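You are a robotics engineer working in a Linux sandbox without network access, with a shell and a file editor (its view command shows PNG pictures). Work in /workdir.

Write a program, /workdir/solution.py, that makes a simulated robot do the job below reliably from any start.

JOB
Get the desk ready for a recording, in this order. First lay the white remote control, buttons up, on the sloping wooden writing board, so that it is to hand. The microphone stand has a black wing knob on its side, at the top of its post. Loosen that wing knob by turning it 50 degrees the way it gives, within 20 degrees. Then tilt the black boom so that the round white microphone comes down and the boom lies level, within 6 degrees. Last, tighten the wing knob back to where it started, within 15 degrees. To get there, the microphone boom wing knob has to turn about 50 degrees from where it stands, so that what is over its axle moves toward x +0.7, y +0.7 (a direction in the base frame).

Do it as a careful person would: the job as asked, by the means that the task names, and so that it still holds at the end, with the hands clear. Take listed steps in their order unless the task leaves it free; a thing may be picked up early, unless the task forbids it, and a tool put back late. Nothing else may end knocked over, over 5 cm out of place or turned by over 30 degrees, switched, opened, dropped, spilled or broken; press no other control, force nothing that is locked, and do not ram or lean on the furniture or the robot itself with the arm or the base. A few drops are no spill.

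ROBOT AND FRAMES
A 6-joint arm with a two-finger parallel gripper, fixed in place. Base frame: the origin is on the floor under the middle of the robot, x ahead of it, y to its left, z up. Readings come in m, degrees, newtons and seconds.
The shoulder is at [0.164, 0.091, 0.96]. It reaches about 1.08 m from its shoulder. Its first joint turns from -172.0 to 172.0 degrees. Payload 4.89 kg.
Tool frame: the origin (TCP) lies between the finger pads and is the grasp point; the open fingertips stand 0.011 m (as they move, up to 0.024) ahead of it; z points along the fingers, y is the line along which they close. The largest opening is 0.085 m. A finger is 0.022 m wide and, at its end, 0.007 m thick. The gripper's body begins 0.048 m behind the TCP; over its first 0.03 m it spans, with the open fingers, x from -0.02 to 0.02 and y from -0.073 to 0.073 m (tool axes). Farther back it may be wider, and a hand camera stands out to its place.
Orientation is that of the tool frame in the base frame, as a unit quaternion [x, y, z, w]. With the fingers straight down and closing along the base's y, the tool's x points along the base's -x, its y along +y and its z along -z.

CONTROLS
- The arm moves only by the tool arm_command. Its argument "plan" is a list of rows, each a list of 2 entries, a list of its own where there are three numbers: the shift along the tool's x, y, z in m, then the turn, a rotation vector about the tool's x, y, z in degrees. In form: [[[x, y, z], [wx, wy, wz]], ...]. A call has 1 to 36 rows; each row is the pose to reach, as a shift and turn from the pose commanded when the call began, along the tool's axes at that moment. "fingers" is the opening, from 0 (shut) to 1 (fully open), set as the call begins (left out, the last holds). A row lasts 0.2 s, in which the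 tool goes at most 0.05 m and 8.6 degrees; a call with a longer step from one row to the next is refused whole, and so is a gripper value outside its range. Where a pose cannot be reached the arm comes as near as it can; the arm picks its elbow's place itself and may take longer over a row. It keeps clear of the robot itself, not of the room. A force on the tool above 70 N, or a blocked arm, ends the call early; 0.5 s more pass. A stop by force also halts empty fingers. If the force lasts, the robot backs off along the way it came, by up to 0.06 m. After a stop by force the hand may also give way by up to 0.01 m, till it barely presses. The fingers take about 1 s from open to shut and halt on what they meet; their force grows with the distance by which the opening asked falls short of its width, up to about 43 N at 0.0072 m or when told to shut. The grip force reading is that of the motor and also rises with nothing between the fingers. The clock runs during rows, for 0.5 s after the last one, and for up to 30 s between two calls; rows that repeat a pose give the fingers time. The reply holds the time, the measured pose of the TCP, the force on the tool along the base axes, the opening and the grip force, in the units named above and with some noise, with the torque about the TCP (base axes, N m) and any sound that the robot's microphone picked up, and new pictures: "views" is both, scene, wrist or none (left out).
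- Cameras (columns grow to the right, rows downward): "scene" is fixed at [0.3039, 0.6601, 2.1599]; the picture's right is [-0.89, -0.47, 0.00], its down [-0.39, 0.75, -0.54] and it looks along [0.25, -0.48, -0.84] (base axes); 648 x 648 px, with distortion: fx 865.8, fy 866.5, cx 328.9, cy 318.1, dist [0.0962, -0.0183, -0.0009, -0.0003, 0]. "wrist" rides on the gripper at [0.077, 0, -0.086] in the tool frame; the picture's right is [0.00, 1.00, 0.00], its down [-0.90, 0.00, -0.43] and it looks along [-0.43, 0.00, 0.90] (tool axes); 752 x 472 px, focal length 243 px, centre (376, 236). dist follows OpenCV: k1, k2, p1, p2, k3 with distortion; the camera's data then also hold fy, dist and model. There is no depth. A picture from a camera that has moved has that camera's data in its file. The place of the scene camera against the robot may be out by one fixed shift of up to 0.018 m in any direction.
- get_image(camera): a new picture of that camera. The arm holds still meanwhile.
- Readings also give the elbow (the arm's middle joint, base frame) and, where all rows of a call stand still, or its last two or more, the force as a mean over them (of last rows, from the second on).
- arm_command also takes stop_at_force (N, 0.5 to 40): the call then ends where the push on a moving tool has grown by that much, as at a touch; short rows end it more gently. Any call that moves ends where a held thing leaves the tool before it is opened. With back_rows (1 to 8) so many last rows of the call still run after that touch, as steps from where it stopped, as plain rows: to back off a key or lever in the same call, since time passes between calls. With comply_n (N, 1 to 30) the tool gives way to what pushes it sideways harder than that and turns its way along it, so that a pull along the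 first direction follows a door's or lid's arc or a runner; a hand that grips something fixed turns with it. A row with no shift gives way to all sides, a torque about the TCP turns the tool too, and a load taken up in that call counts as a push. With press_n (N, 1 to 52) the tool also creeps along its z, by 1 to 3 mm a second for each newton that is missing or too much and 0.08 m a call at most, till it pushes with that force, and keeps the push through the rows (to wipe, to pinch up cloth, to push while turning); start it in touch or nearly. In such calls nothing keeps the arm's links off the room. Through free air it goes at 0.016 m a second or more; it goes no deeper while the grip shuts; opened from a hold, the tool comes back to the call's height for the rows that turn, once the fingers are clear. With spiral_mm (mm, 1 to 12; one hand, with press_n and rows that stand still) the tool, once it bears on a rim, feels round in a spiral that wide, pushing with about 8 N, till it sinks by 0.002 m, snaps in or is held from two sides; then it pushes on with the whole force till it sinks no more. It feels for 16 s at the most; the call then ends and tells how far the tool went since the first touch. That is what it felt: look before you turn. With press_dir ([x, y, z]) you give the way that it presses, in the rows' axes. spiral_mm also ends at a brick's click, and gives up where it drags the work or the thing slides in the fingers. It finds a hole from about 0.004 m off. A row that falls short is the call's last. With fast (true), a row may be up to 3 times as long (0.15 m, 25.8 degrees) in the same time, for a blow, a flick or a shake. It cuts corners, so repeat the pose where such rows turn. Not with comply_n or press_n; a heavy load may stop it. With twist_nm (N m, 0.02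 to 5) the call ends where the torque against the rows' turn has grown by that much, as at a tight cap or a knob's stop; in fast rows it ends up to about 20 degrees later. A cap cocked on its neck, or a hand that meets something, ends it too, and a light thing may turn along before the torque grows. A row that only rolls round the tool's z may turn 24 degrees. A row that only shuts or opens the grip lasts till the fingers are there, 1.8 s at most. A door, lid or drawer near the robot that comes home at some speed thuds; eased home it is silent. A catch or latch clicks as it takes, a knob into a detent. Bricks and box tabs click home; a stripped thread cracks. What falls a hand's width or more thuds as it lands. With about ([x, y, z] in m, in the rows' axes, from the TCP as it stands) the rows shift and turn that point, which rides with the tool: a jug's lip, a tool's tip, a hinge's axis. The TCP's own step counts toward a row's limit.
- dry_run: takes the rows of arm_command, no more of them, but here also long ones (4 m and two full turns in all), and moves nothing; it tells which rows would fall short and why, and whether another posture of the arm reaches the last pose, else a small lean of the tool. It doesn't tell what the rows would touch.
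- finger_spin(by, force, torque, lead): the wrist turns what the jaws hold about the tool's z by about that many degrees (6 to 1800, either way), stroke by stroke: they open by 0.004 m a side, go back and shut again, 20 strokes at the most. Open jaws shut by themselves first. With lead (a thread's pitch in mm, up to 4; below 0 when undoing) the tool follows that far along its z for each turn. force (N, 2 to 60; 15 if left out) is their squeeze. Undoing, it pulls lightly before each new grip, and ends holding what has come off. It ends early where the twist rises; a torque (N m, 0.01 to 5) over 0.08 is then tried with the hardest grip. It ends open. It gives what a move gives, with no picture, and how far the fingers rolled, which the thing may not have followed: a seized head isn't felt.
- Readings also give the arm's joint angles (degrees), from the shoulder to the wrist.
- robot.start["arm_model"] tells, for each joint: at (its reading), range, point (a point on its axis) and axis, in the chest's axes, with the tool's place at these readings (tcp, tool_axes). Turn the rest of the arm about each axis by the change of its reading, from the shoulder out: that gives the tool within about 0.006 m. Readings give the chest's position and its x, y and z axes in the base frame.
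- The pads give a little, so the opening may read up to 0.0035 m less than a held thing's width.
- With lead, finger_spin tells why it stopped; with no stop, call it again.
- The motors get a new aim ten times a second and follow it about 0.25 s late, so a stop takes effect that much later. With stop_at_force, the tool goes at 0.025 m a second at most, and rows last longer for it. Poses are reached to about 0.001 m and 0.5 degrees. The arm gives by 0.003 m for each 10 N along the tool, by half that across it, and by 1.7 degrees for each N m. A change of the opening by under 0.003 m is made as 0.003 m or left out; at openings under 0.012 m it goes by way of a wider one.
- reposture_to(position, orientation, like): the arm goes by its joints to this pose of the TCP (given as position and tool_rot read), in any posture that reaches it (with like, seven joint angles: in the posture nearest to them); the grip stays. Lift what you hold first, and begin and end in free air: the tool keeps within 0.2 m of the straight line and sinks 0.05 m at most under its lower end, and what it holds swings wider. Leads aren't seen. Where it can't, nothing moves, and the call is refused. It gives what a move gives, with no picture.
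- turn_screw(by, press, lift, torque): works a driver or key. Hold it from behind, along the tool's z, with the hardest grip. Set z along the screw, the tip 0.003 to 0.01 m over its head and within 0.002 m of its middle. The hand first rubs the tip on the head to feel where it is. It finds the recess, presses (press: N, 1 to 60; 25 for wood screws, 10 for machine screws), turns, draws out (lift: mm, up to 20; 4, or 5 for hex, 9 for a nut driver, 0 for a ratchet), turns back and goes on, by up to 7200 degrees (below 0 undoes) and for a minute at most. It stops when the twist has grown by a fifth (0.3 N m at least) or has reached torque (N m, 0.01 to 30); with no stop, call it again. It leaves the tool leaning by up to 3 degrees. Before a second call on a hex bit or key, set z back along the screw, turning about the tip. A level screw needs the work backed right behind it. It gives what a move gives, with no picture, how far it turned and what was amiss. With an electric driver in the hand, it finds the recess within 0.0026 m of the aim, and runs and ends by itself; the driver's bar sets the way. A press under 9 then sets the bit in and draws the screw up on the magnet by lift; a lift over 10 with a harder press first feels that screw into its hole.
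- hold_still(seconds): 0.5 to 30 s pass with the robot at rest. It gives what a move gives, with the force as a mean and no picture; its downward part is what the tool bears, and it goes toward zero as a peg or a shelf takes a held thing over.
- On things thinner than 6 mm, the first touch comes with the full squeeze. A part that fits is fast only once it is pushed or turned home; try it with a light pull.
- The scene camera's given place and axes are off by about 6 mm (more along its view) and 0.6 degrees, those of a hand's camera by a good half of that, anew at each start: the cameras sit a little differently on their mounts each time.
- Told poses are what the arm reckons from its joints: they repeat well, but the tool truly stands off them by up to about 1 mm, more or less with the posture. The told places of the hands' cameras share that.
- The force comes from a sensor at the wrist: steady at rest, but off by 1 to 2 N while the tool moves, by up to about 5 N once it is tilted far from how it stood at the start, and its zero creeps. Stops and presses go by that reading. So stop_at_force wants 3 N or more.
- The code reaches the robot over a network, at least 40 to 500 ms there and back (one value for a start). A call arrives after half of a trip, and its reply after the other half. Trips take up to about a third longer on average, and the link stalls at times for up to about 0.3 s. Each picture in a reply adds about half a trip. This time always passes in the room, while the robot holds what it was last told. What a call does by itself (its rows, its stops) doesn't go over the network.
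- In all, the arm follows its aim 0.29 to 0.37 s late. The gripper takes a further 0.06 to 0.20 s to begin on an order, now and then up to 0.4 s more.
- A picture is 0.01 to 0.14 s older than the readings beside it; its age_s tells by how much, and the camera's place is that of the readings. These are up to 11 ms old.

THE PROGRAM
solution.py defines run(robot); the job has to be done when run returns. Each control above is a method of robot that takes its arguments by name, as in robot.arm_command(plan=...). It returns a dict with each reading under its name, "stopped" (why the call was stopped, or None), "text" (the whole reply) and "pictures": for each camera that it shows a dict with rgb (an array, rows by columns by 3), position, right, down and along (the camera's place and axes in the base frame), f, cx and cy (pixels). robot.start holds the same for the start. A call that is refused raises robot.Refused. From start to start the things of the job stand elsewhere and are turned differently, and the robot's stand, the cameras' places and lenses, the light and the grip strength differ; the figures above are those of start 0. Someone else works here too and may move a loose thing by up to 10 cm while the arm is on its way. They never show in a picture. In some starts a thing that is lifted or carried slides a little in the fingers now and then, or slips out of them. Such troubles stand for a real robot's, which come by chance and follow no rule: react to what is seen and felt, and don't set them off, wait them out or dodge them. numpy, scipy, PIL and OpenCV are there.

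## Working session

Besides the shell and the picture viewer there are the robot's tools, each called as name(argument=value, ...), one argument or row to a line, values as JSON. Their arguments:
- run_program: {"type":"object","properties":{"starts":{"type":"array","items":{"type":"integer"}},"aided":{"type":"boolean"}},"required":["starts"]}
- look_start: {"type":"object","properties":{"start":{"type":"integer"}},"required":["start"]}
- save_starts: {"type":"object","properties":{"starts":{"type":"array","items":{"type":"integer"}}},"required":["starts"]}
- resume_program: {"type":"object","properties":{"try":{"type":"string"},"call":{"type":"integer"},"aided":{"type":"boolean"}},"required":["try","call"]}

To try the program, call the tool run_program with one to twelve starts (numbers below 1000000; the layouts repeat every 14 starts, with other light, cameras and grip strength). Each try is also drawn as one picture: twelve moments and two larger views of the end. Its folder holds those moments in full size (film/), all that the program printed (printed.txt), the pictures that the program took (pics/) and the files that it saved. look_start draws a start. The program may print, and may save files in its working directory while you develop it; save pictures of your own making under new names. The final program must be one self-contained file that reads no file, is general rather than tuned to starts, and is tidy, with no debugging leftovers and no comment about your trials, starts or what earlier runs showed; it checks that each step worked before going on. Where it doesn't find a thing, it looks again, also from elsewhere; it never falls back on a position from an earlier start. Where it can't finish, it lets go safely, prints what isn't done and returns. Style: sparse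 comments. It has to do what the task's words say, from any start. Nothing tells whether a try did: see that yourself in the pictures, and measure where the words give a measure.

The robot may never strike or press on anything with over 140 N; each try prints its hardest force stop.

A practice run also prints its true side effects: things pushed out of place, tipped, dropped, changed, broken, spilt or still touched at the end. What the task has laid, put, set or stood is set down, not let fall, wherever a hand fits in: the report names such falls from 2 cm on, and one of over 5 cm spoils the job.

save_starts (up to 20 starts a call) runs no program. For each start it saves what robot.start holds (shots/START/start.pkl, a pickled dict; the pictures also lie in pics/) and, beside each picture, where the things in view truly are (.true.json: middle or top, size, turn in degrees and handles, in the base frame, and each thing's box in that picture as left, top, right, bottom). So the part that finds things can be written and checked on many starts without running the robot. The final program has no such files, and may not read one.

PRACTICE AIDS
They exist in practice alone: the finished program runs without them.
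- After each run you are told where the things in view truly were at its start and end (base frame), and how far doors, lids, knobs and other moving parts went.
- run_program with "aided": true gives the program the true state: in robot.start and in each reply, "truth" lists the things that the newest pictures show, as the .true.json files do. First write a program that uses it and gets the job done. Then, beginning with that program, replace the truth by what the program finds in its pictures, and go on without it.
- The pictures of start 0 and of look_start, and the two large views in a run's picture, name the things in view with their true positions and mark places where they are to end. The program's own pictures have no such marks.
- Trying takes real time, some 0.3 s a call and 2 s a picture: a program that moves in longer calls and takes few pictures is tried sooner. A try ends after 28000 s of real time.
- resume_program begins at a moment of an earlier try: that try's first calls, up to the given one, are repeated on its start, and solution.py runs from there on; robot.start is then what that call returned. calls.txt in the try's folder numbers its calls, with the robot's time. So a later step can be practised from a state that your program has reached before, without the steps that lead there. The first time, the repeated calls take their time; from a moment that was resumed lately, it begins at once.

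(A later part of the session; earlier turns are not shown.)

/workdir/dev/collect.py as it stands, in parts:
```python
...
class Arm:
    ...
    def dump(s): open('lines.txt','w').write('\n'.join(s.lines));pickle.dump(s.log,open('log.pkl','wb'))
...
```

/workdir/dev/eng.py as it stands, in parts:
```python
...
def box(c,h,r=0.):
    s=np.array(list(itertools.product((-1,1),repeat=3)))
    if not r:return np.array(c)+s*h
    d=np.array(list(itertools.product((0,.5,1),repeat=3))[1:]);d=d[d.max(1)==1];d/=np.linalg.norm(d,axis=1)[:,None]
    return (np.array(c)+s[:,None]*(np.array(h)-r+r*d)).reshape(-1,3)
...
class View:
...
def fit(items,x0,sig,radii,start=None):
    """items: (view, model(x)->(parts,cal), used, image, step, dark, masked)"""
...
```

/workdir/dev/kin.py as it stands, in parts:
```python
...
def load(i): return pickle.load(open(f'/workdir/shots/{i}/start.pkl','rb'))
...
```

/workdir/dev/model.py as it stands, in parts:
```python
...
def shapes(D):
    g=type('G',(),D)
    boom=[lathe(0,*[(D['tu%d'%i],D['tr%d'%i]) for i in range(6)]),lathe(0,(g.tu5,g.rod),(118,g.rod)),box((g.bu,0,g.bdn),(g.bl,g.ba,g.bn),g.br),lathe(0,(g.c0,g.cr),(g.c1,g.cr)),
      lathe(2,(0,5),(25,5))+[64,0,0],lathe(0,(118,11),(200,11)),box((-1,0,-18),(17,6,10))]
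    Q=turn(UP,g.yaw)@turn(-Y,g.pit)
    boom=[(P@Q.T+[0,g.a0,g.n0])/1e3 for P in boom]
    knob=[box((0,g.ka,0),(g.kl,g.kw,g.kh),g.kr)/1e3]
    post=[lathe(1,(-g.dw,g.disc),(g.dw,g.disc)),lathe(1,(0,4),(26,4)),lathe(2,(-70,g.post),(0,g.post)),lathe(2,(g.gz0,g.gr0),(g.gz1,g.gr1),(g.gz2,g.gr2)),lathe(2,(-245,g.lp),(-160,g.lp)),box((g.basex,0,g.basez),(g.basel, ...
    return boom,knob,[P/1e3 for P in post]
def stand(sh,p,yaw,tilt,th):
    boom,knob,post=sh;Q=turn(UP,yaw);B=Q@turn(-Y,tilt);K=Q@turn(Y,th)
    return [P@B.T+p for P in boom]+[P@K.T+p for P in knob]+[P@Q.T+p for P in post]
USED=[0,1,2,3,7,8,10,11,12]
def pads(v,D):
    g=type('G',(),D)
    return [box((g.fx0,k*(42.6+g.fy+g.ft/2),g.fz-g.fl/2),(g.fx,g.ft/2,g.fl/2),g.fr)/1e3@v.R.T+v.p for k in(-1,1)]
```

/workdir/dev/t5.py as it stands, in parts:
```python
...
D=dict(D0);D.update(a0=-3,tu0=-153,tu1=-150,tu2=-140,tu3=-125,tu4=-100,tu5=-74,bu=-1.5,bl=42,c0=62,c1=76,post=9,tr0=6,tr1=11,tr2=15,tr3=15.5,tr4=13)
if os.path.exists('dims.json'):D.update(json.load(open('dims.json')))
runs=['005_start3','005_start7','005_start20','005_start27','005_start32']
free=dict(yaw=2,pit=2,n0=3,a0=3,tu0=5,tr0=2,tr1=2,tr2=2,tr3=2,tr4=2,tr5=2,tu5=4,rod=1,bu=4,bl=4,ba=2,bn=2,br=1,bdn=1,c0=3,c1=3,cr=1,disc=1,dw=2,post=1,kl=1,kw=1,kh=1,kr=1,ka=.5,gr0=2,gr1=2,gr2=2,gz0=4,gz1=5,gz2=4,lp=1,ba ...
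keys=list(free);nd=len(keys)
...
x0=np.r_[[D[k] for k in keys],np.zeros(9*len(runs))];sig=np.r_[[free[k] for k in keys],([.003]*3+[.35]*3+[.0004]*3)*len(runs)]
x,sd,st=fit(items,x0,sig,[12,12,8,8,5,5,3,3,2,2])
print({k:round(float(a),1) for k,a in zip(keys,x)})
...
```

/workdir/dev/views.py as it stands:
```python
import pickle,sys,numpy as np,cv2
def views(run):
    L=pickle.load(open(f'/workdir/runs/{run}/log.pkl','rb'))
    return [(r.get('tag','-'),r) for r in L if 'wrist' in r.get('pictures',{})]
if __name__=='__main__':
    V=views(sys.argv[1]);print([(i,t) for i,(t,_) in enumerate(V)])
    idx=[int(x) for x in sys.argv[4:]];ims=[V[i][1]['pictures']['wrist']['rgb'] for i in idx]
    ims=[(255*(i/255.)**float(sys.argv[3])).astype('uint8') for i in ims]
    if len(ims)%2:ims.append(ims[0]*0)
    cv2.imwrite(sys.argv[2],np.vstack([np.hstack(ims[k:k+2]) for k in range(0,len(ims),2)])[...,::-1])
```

View /workdir/m0.png

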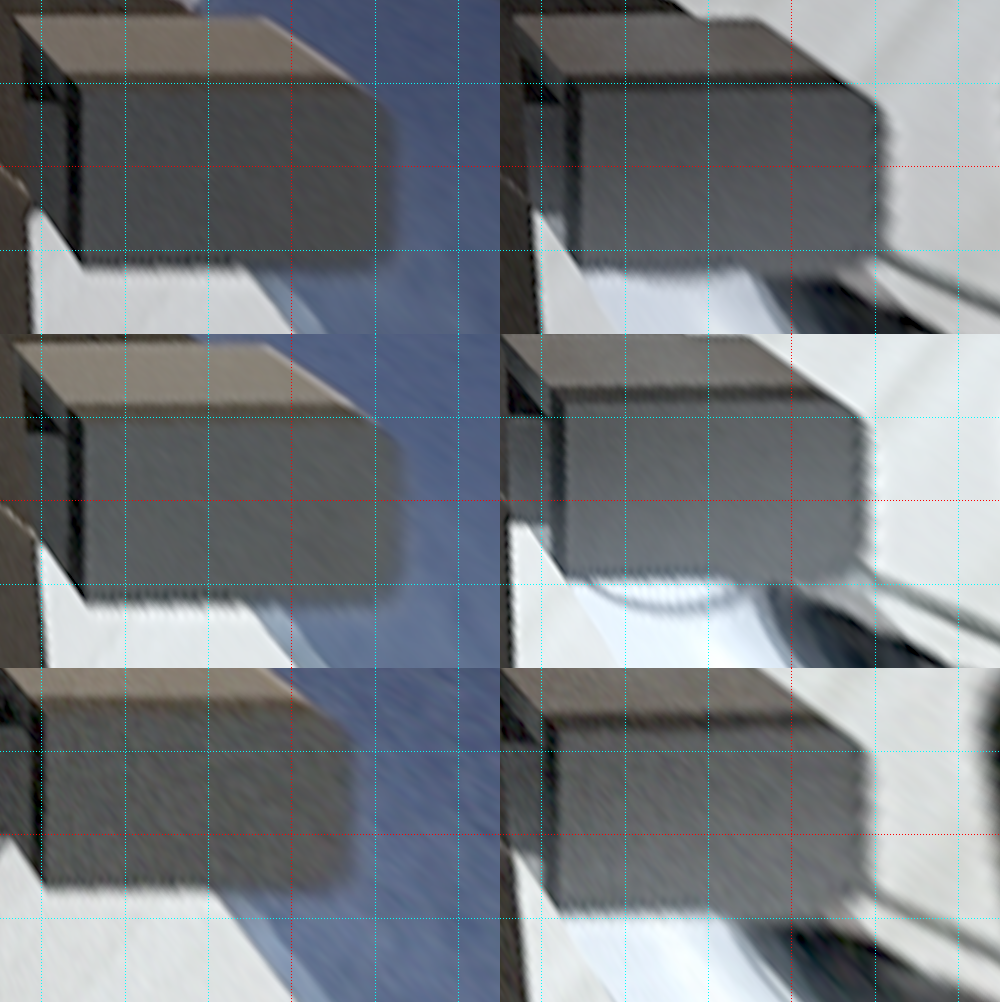

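```bash
cd /workdir/dev; python3 - <<'E'
s=open('model.py').read()
s=s[:s.index('def pads')]+'''def slab(half,r,axis,lo,hi):
    t=np.radians(np.arange(0,91,22.5));q=np.vstack([np.array(k)*(np.array(half)-r+r*np.c_[np.cos(t),np.sin(t)]) for k in itertools.product((-1,1),repeat=2)])
    return np.vstack([np.insert(q,axis,h,1) for h in(lo,hi)])
def pads(v,D):
    g=type('G',(),D);out=[]
    for k in(-1,1):out.append(slab((g.fx,25),g.fr,1,k*42.6,k*(42.6+g.ft))+[0,0,g.fz-25])
    for k in(-1,1):out.append(box((0,k*53,-19),(13,8,13)))
    for k in(-1,1):out.append(box((0,k*47,-38),(14,6,13)))
    return [P/1e3@v.R.T+v.p for P in out]
'''
s=s.replace("box((g.basex,0,g.basez),(g.basel,g.basew,g.baseh),g.baser)","np.vstack([slab((g.basel,g.basew),g.baser,2,-272,g.basez),slab((g.basel-14,g.basew-14),g.baser-10,2,-272,g.baseh)])+[g.basex,0,0]")
open('model.py','w').write(s)
import json
D=json.load(open('dims.json'));D.update(fx=11,ft=7,fz=11,fr=5,baser=28,basez=-258,baseh=-244,tu0=-146,tr0=2,tu1=-143,tr1=11,tu2=-133,tr2=15.5,tu3=-122,basel=92,basew=57)
json.dump(D,open('dims.json','w'))
s=open('t5.py').read()
s=s.replace("fx=1,ft=1,fz=.3,fy=.3,fx0=.1,fr=1","fx=.3,ft=1,fz=.3,fr=1,tu1=3,tu2=3,baseh=3").replace("[12,12,8,8,5,5,3,3,2,2]","[14,14,10,8,5,5,3,3,2,2]")
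open('t5.py','w').write(s)
E
python3 t5.py >/dev/null; python3 t5.py
```

```text
{'yaw': -4.4, 'pit': 2.3, 'n0': 32.6, 'a0': -2.3, 'tu0': -144.7, 'tr0': 3.0, 'tr1': 11.9, 'tr2': 16.0, 'tr3': 16.0, 'tr4': 14.2, 'tr5': 9.9, 'tu5': -70.0, 'rod': 7.0, 'bu': -0.2, 'bl': 42.2, 'ba': 12.8, 'bn': 13.0, 'br': 3.6, 'bdn': -0.1, 'c0': 60.5, 'c1': 73.6, 'cr': 13.1, 'disc': 15.8, 'dw': 12.0, 'post': 9.7, 'kl': 15.6, 'kw': 5.5, 'kh': 7.5, 'kr': 3.8, 'ka': 30.1, 'gr0': 16.3, 'gr1': 19.1, 'gr2': 11.3, 'gz0': -65.8, 'gz1': -131.2, 'gz2': -160.1, 'lp': 12.1, 'basex': 26.3, 'basel': 90.3, 'basew': 59.1, 'basez': -250.3, 'baser': 28.8, 'fx': 11.2, 'ft': 7.8, 'fz': 11.5, 'fr': 4.8, 'tu1': -142.2, 'tu2': -134.2, 'baseh': -244.0}
[[-0.39 -1.25 -2.48 -0.11  0.04 -0.19  2.3  -0.08  0.22]
 [ 1.4   0.78 -1.61  0.02  0.39 -0.02  2.15  0.23  0.05]
 [ 1.05 -3.43 -2.94 -0.39  0.12 -0.05 -2.15  0.41  0.07]
 [ 1.01 -0.86 -0.24 -0.4   0.46  0.35 -0.45  1.25 -0.21]
 [-3.   -2.01 -1.94  0.08  0.45 -0.4   0.47  0.87  0.48]]
```

View /workdir/m0.png

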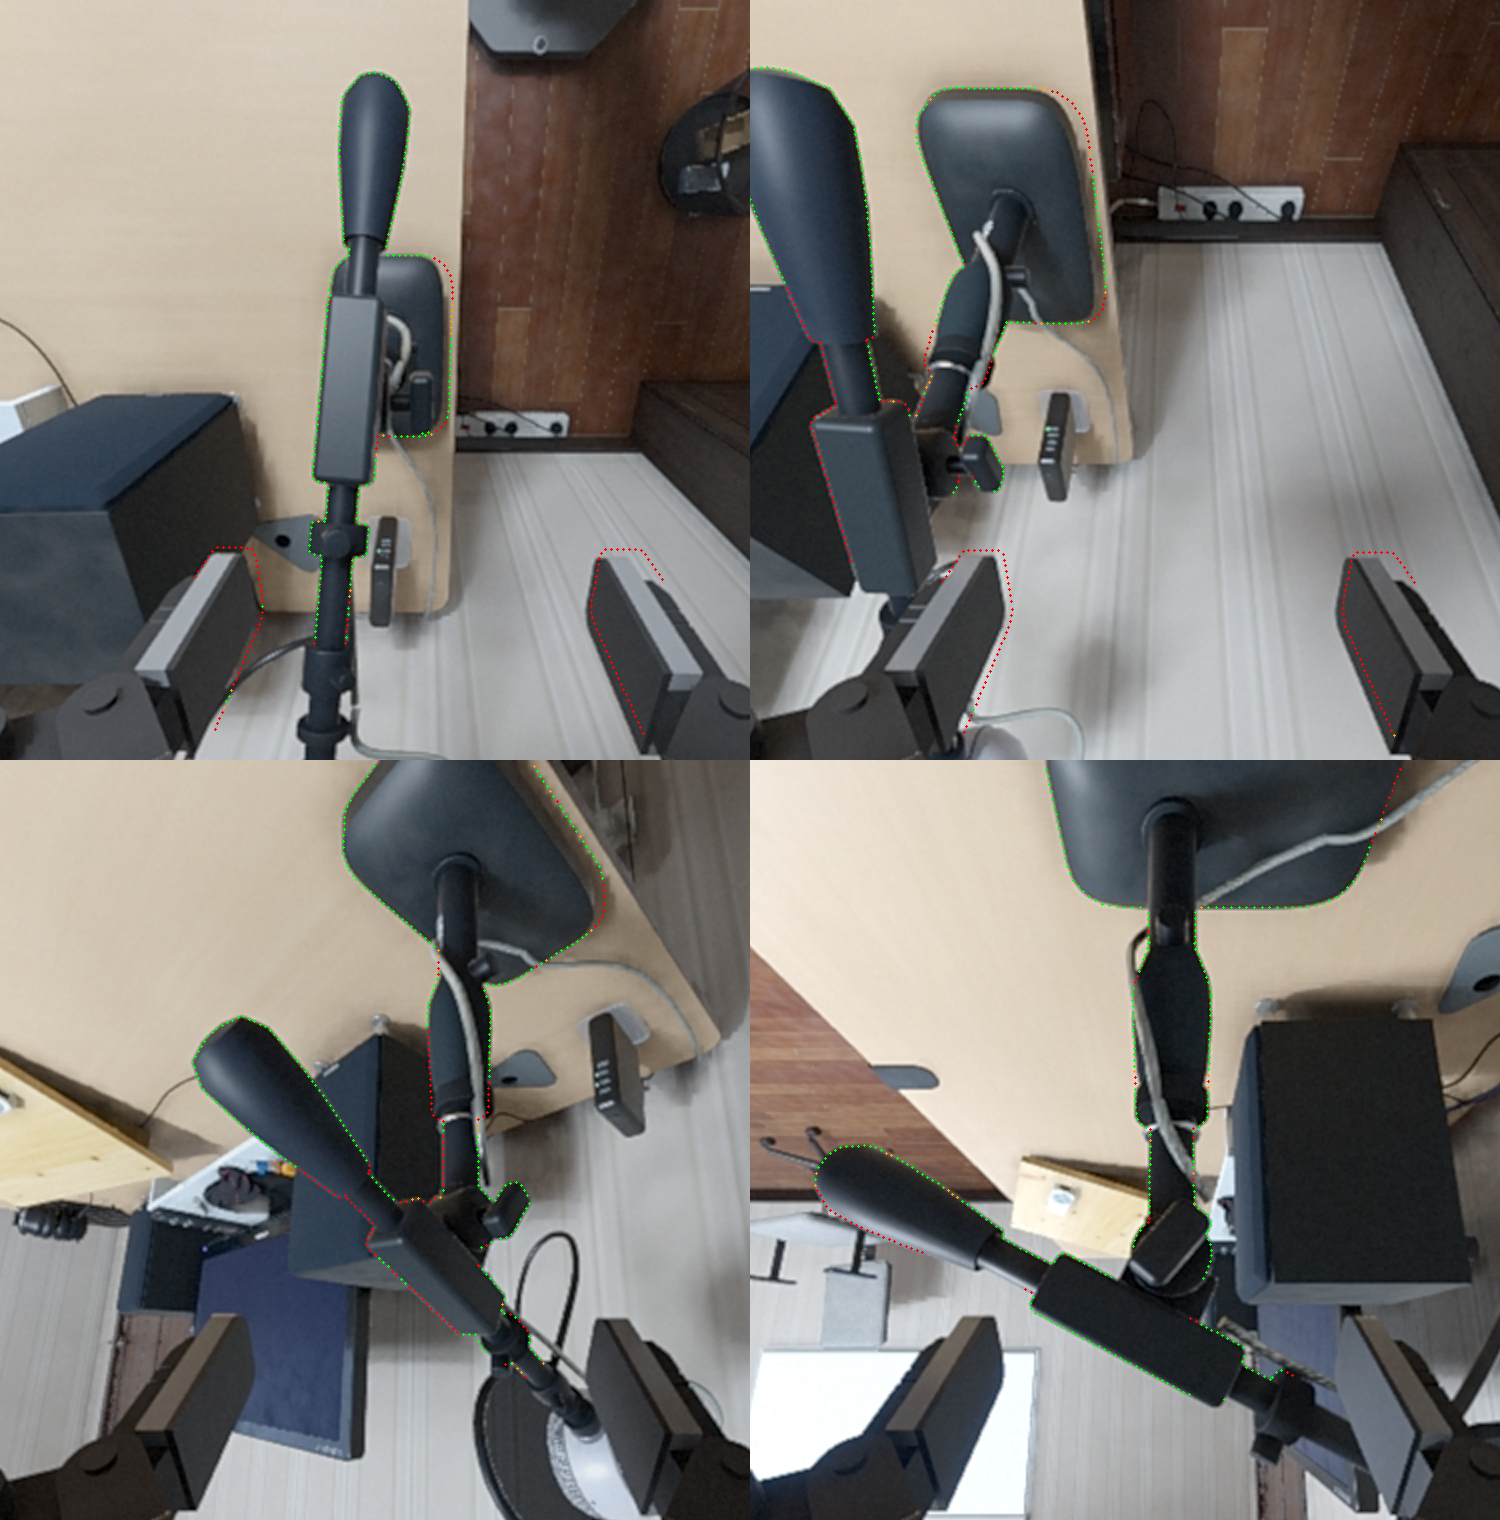

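```bash
cd /workdir/dev; cat > t7.py <<'E'
from model import *
from views import views
import json
np.set_printoptions(precision=2,suppress=True,linewidth=170)
D=json.load(open('dims.json'));sh=shapes(D);U=np.array([1e3]*3+[1]*3)
for r in ['005_start3','005_start7','005_start20','005_start27','005_start32']:
    W=[(t,View(q)) for t,q in views(r)]
    rel=np.array([np.r_[v.R.T@(v.pos-v.p)*1e3,np.degrees(Rot.from_matrix(v.R.T@v.axes).as_rotvec())] for t,v in W])
    print(r,'told cam in tool',rel.mean(0),rel.std(0))
    vs=[v for t,v in W if v.w>.084][:12]
    items=[(v,lambda x,v=v:(pads(v,D),x),[0,1],v.grey,10,True,False,range(6)) for v in vs]
    x,sd,st=fit(items,np.zeros(6),[.003]*3+[.35]*3,[14,14,10,8,5,3,2,2]);print('  fingers',x*U,sd*U,'inl',np.mean([(s[2]&(abs(s[1])<.7)).mean() for s in st]).round(2))
    V=[(t,v) for t,v in W if t in('T1','T2','Y','X','G')][:9];it=[]
    for t,v in V:
        T={a['name']:a for a in v.rep['truth']};tilt=T['microphone boom']['now'];th=T.get('microphone boom wing knob',{'now':50})['now']
        if t=='T1' and th<1:p0=np.array(T['microphone boom']['pivot'])
        it.append((v,lambda x,tilt=tilt,th=th:(stand(sh,p0+x[6:9],45+x[9],tilt,th),x[:6]),USED,v.grey,10,True,True,range(10)))
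    for name,I in(('stand',it),('both',it+[(a,lambda x,v=a:(pads(v,D),x[:6]),*b) for a,_,*b in items])):
        y,sd,st=fit(I,np.zeros(10),[.003]*3+[.35]*3+[.01]*3+[3],[8,5,5,3,2,2],np.r_[x,0,0,0,0]);print('  ',name,y*np.r_[U,U[:4]],sd*np.r_[U,U[:4]],np.array([(s[2]&(abs(s[1])<.7)).sum()/s[3].sum() for s in st])[[0,1,2,3,-1]])
E
python3 t7.py
```

```text
005_start3 told cam in tool [ 75.11   0.27 -85.64 -20.02 -19.94  88.35] [0.63 1.4  0.59 0.05 0.05 0.04]
  fingers [ 1.24 -3.01 -3.75 -0.04 -0.13 -0.05] [0.62 0.58 0.29 0.3  0.24 0.14] inl 0.23
   stand [ 0.14 -0.94 -2.5  -0.13 -0.02 -0.28  2.35  0.3   0.57  0.1 ] [0.25 0.55 0.21 0.09 0.06 0.05 0.07 0.22 0.37 0.06] [0.91 0.56 0.56 0.7  0.79]
   both [-0.02 -2.64 -2.56 -0.39 -0.   -0.36  2.36  0.05 -0.26  0.1 ] [0.14 0.16 0.14 0.06 0.05 0.04 0.07 0.13 0.15 0.06] [0.9  0.55 0.58 0.69 0.56]
005_start7 told cam in tool [ 75.43   1.44 -85.84 -20.   -20.03  88.36] [0.98 1.01 0.6  0.06 0.05 0.05]
  fingers [ 2.65 -0.02 -2.42 -0.03  0.   -0.2 ] [0.61 0.57 0.3  0.29 0.24 0.14] inl 0.25
   stand [ 2.3   1.98 -1.78  0.12  0.42 -0.19  2.09  1.35  0.82  0.24] [0.26 0.56 0.22 0.09 0.06 0.05 0.07 0.24 0.38 0.07] [0.88 0.59 0.54 0.67 0.8 ]
   both [ 1.74 -0.47 -1.51 -0.16  0.46 -0.19  2.12  0.71 -0.7   0.14] [0.15 0.15 0.15 0.06 0.06 0.04 0.07 0.13 0.16 0.06] [0.9  0.55 0.54 0.65 0.29]
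005_start20 told cam in tool [ 78.2    0.82 -87.14 -19.99 -19.91  88.35] [0.49 1.36 0.64 0.05 0.06 0.05]
  fingers [ 1.04 -0.7   1.36  0.06  0.01  0.09] [0.61 0.56 0.27 0.29 0.24 0.15] inl 0.23
   stand [ 1.8  -2.85 -2.86 -0.34  0.05 -0.1  -2.32  0.97  0.43  0.04] [0.26 0.59 0.23 0.09 0.06 0.05 0.07 0.23 0.4  0.07] [0.91 0.58 0.44 0.69 0.8 ]
   both [ 1.97 -1.23 -2.81 -0.09  0.02 -0.04 -2.33  1.12  1.15  0.04] [0.15 0.23 0.18 0.07 0.06 0.04 0.07 0.13 0.18 0.06] [0.91 0.59 0.45 0.7  0.25]
005_start27 told cam in tool [ 76.69   1.98 -86.55 -19.98 -20.02  88.3 ] [1.19 0.33 0.66 0.1  0.05 0.04]
  fingers [ 1.09 -0.14  0.71 -0.    0.23  0.16] [0.58 0.55 0.24 0.29 0.23 0.12] inl 0.27
   stand [ 2.49  0.81 -0.02 -0.23  0.42  0.24 -0.68  2.84  0.69  0.17] [0.25 0.57 0.22 0.09 0.06 0.05 0.07 0.21 0.39 0.06] [0.93 0.57 0.55 0.72 0.81]
   both [ 0.97 -0.35  0.34 -0.21  0.47  0.43 -0.49  1.39 -0.44 -0.05] [0.14 0.15 0.12 0.06 0.06 0.04 0.07 0.13 0.14 0.06] [0.9  0.56 0.47 0.64 0.29]
005_start32 told cam in tool [ 76.37   1.7  -86.29 -19.93 -20.03  88.35] [1.12 0.41 0.54 0.05 0.08 0.05]
  fingers [-2.06 -1.88 -0.55  0.02 -0.13 -0.23] [0.55 0.54 0.26 0.28 0.22 0.12] inl 0.32
   stand [-2.39 -0.63 -1.98  0.16  0.33 -0.35  0.51  1.33  1.68 -0.05] [0.26 0.59 0.23 0.09 0.06 0.05 0.07 0.23 0.4  0.07] [0.89 0.58 0.48 0.63 0.73]
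   both [-2.95 -1.49 -1.19  0.2   0.31 -0.27  0.55  0.64  0.56 -0.14] [0.14 0.14 0.12 0.05 0.05 0.04 0.07 0.12 0.14 0.06] [0.87 0.5  0.51 0.64 0.25]
```

```bash
cd /workdir; ls; ls dev runs; cat dev/eng.py; cat dev/model.py; cat dev/dims.json
```

```text
dev
m0.png
m1.png
pics
runs
shots
solution.py
start0
summ.py
dev:
base.py
collect.py
dims.json
eng.py
kin.py
model.py
mont.py
rect.py
t1.py
t2.py
t3.py
t4.py
t5.py
t6.py
t7.py
views.py

runs:
002_start1
003_start7
004_start10
005_start20
005_start27
005_start3
005_start32
005_start7
import numpy as np, cv2, pickle, itertools
from scipy.spatial.transform import Rotation as Rot
X,Y,UP=np.eye(3)
def unit(v):
    v=np.asarray(v,float);return v/np.linalg.norm(v)
def rotm(w): return cv2.Rodrigues(np.radians(np.asarray(w,float)))[0]
def turn(ax,deg): return rotm(unit(ax)*deg)
def box(c,h,r=0.):
    s=np.array(list(itertools.product((-1,1),repeat=3)))
    if not r:return np.array(c)+s*h
    d=np.array(list(itertools.product((0,.5,1),repeat=3))[1:]);d=d[d.max(1)==1];d/=np.linalg.norm(d,axis=1)[:,None]
    return (np.array(c)+s[:,None]*(np.array(h)-r+r*d)).reshape(-1,3)
def lathe(axis,*prof):
    t=np.linspace(0,2*np.pi,24,endpoint=False)
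    return np.roll(np.vstack([np.c_[np.full(24,s),r*np.cos(t),r*np.sin(t)] for s,r in prof]),axis,1)
class View:
    def __init__(s,rep):
        c=rep['pictures']['wrist'];s.rgb=np.asarray(c['rgb'],np.float32);s.pos=np.array(c['position'])
        s.axes=np.c_[c['right'],c['down'],c['along']];s.f=c['f'];s.c=np.array([c['cx'],c['cy']]);s.rep=rep
        s.p=np.array(rep['position']);s.R=Rot.from_quat(rep['tool_rot']).as_matrix();s.w=rep['grip_width']
        s.grey=cv2.GaussianBlur(s.rgb.mean(2),(0,0),.7)
        s.free=np.ones(s.grey.shape,np.uint8);s.free[335:]=0
        for k in(-1,1):
            P=box((0,k*(s.w/2+.008),-.012),(.012,.008,.028 if s.w>.08 else .036))@s.R.T+s.p
            cv2.fillConvexPoly(s.free,cv2.convexHull(s.project(P,np.zeros(6))[0].astype(np.int32)),0)
        s.free=cv2.erode(s.free,np.ones((25,25),np.uint8))
    def project(s,P,cal):
        d=((P-s.pos)@s.axes-cal[:3])@rotm(cal[3:]);z=np.maximum(d[...,2:],1e-3)
        return s.f*d[...,:2]/z+s.c,d[...,2]
def sample(im,uv):
    m=uv.astype(np.float32).reshape(len(uv),-1,2)
    return cv2.remap(im,m,None,cv2.INTER_LINEAR).reshape(uv.shape[:-1])
def outline(v,parts,cal,used,gap=3.):
    hulls=[];o=0
    for P in parts:
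        uv,z=v.project(P,cal)
        k=cv2.convexHull(uv.astype(np.float32),returnPoints=False)[:,0] if z.min()>.02 else None
        hulls.append(None if k is None else (k+o,uv[k]));o+=len(P)
    out=[]
    for n,h in enumerate(hulls):
        if h is None or n not in used:continue
        k,q=h;e=np.roll(q,-1,0)-q;L=np.linalg.norm(e,axis=1)+1e-9;c=np.r_[0,np.cumsum(L)]
        s=np.arange(gap/2,c[-1],max(gap,c[-1]/150));i=np.searchsorted(c,s)-1;t=(s-c[i])/L[i]
        uv=q[i]+t[:,None]*e[i];nr=np.c_[e[i,1],-e[i,0]]/L[i,None]
        ok=np.ones(len(s),bool)
        for m,g in enumerate(hulls):
            if m==n or g is None:continue
            q2=g[1];e2=np.roll(q2,-1,0)-q2;n2=np.c_[e2[:,1],-e2[:,0]];n2/=np.linalg.norm(n2,axis=1)[:,None]+1e-9
            ok&=((uv+2*nr)@n2.T-(q2*n2).sum(1)).max(1)>.5
        out.append(np.c_[k[i],np.roll(k,-1)[i],t,uv,nr,np.full(len(s),n)][ok])
    return np.vstack(out) if out else np.zeros((0,8))
def edges(v,im,S,R,step,dark,masked=True):
    uv,nr=S[:,3:5],S[:,5:7];k=np.arange(-R-2.5,R+2.6,.5)
    tg=np.c_[-nr[:,1],nr[:,0]]
    G=uv[:,None]+k[:,None]*nr[:,None]
    p=sum(sample(im,G+j*tg[:,None]) for j in(-1,0,1))/3
    g=p[:,7:-3]-p[:,3:-7];kk=k[5:-5]
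    ok=(g>step);ok[:,1:-1]&=(g[:,1:-1]>=g[:,:-2])&(g[:,1:-1]>=g[:,2:]);ok[:,[0,-1]]=False
    if dark:ok&=p[:,:-10]<.72*p[:,10:]
    sc=np.where(ok,np.sqrt(np.abs(g))*np.exp(-.5*(kk/R)**2),0);j=np.clip(sc.argmax(1),1,len(kk)-2);r=np.arange(len(S))
    a,b,c=g[r,j-1],g[r,j],g[r,j+1];off=kk[j]+.25*np.clip((a-c)/np.minimum(a-2*b+c,-1e-6),-1,1)
    fr=v.free.astype(np.float32) if masked else np.ones_like(im)
    vis=(sample(fr,G[:,[0,len(k)//2,-1]]).min(1)>.99)
    return off,vis&(sc.max(1)>0),vis
def points(v,parts,cal,S):
    V=np.vstack(parts);i,j=S[:,0].astype(int),S[:,1].astype(int)
    uv,z=v.project(V[np.r_[i,j]],cal);n=len(S)
    return ((uv[:n]+S[:,2:3]*(uv[n:]-uv[:n]))*S[:,5:7]).sum(1)
def fit(items,x0,sig,radii,start=None):
    """items: (view, model(x)->(parts,cal), used, image, step, dark, masked)"""
    x=np.array(x0 if start is None else start,float);sig=np.array(sig,float)
    for R in radii:
        H=np.diag(np.ones(len(x)));gr=-(x-x0)/sig;st=[];rows=[]
        for v,model,used,im,step,dark,masked,dep in items:
            parts,cal=model(x);S=outline(v,parts,cal,used)
            if not len(S):st.append(None);continue
            off,ok,vis=edges(v,im,S,R,step,dark,masked);st.append((S,off,ok,vis))
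            S=S[ok];off=off[ok]
            if not len(S):continue
            f0=points(v,parts,cal,S);J=np.zeros((len(S),len(x)))
            for k in dep:
                y=x.copy();y[k]+=sig[k]*1e-3;J[:,k]=(points(v,*model(y),S)-f0)*1e3
            rows.append((J,off))
        J=np.vstack([r[0] for r in rows]);off=np.concatenate([r[1] for r in rows]);d=np.zeros(len(x));c=max(.5,R/4)
        for _ in range(6):
            w=1/(1+((off-J@d)/c)**2)**1.5/(2.5*c)**2
            A=H+J.T@(J*w[:,None]);d=np.linalg.solve(A,gr+J.T@(w*off))
        x+=d*sig
    return x,np.sqrt(np.diag(np.linalg.inv(A)))*sig,st
def draw(v,st,g=.7,k=2):
    im=cv2.resize((255*(v.rgb/255)**g).astype(np.uint8),None,fx=k,fy=k,interpolation=cv2.INTER_CUBIC)
    if st:
        S,off,ok,vis=st
        for s,o,a,b in zip(S,off,ok,vis):
            if b:cv2.circle(im,tuple(np.round((s[3:5]+.5)*k-.5).astype(int).tolist()),1,(0,255,0) if a and abs(o)<1 else (255,160,0) if a else (255,0,0),-1)
    return im
from eng import *
D0=dict(yaw=-3.7,pit=1.6,n0=31,a0=0,tu0=-170,tr0=5,tu1=-165,tr1=11,tu2=-155,tr2=15.5,tu3=-140,tr3=16.5,tu4=-110,tr4=13.5,tu5=-80,tr5=10,
 rod=7,bu=-7,bl=45,ba=11.5,bn=13,br=3,bdn=0,c0=57,c1=71,cr=12.5,disc=16,dw=11,post=8,kl=15,kw=5,kh=8,kr=3,ka=30,
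 gz0=-70,gr0=14,gz1=-130,gr1=18,gz2=-160,gr2=12,lp=10,basex=30,basel=92,basew=57,basez=-258,baseh=14,baser=13,
 fx=11,ft=7,fz=11,fr=1.5,fy=0,fl=37.5,fx0=0)
def shapes(D):
    g=type('G',(),D)
    boom=[lathe(0,*[(D['tu%d'%i],D['tr%d'%i]) for i in range(6)]),lathe(0,(g.tu5,g.rod),(118,g.rod)),box((g.bu,0,g.bdn),(g.bl,g.ba,g.bn),g.br),lathe(0,(g.c0,g.cr),(g.c1,g.cr)),
      lathe(2,(0,5),(25,5))+[64,0,0],lathe(0,(118,11),(200,11)),box((-1,0,-18),(17,6,10))]
    Q=turn(UP,g.yaw)@turn(-Y,g.pit)
    boom=[(P@Q.T+[0,g.a0,g.n0])/1e3 for P in boom]
    knob=[box((0,g.ka,0),(g.kl,g.kw,g.kh),g.kr)/1e3]
    post=[lathe(1,(-g.dw,g.disc),(g.dw,g.disc)),lathe(1,(0,4),(26,4)),lathe(2,(-70,g.post),(0,g.post)),lathe(2,(g.gz0,g.gr0),(g.gz1,g.gr1),(g.gz2,g.gr2)),lathe(2,(-245,g.lp),(-160,g.lp)),np.vstack([slab((g.basel,g.basew),g.baser,2,-272,g.basez),slab((g.basel-14,g.basew-14),g.baser-10,2,-272,g.baseh)])+[g.basex,0,0]]
    return boom,knob,[P/1e3 for P in post]
def stand(sh,p,yaw,tilt,th):
    boom,knob,post=sh;Q=turn(UP,yaw);B=Q@turn(-Y,tilt);K=Q@turn(Y,th)
    return [P@B.T+p for P in boom]+[P@K.T+p for P in knob]+[P@Q.T+p for P in post]
USED=[0,1,2,3,7,8,10,11,12]
def slab(half,r,axis,lo,hi):
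    t=np.radians(np.arange(0,91,22.5));q=np.vstack([np.array(k)*(np.array(half)-r+r*np.c_[np.cos(t),np.sin(t)]) for k in itertools.product((-1,1),repeat=2)])
    return np.vstack([np.insert(q,axis,h,1) for h in(lo,hi)])
def pads(v,D):
    g=type('G',(),D);out=[]
    for k in(-1,1):out.append(slab((g.fx,25),g.fr,1,k*42.6,k*(42.6+g.ft))+[0,0,g.fz-25])
    for k in(-1,1):out.append(box((0,k*53,-19),(13,8,13)))
    for k in(-1,1):out.append(box((0,k*47,-38),(14,6,13)))
    return [P/1e3@v.R.T+v.p for P in out]
{"yaw": -4.392142961703738, "pit": 2.3175587260032304, "n0": 32.55411936169933, "a0": -2.2507738583025323, "tu0": -144.72009653418303, "tr0": 3.034208987713386, "tu1": -142.2167848212451, "tr1": 11.85000731939786, "tu2": -134.2093188758533, "tr2": 16.03680746258435, "tu3": -122, "tr3": 16.0341309440876, "tu4": -100, "tr4": 14.224440697930223, "tu5": -69.97325176986826, "tr5": 9.853606465617093, "rod": 7.023377124309712, "bu": -0.18876794029654828, "bl": 42.19255556617208, "ba": 12.752375001314611, "bn": 13.00431829011019, "br": 3.623254938800519, "bdn": -0.10016355811004785, "c0": 60.5113196240513, "c1": 73.55678108414835, "cr": 13.05219190690319, "disc": 15.751954356665651, "dw": 11.970805522908059, "post": 9.71310274665725, "kl": 15.586192549403252, "kw": 5.509916313377679, "kh": 7.476181848348064, "kr": 3.8418539700986116, "ka": 30.1061046490529, "gz0": -65.82388354504899, "gr0": 16.258728496821227, "gz1": -131.1752687773474, "gr1": 19.140491206105235, "gz2": -160.12972982607204, "gr2": 11.295027539105087, "lp": 12.085586372640515, "basex": 26.27424106658986, "basel": 90.27974618360413, "basew": 59.12259888563149, "basez": -250.2543936743795, "baseh": -244.0, "baser": 28.798357062563994, "fx": 11.173928023157751, "ft": 7.805848742710095, "fz": 11.510250984582939, "fr":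 4.801383627983738, "fy": -0.0362858729601224, "fl": 37.5, "fx0": 0.11035092812669084}
```

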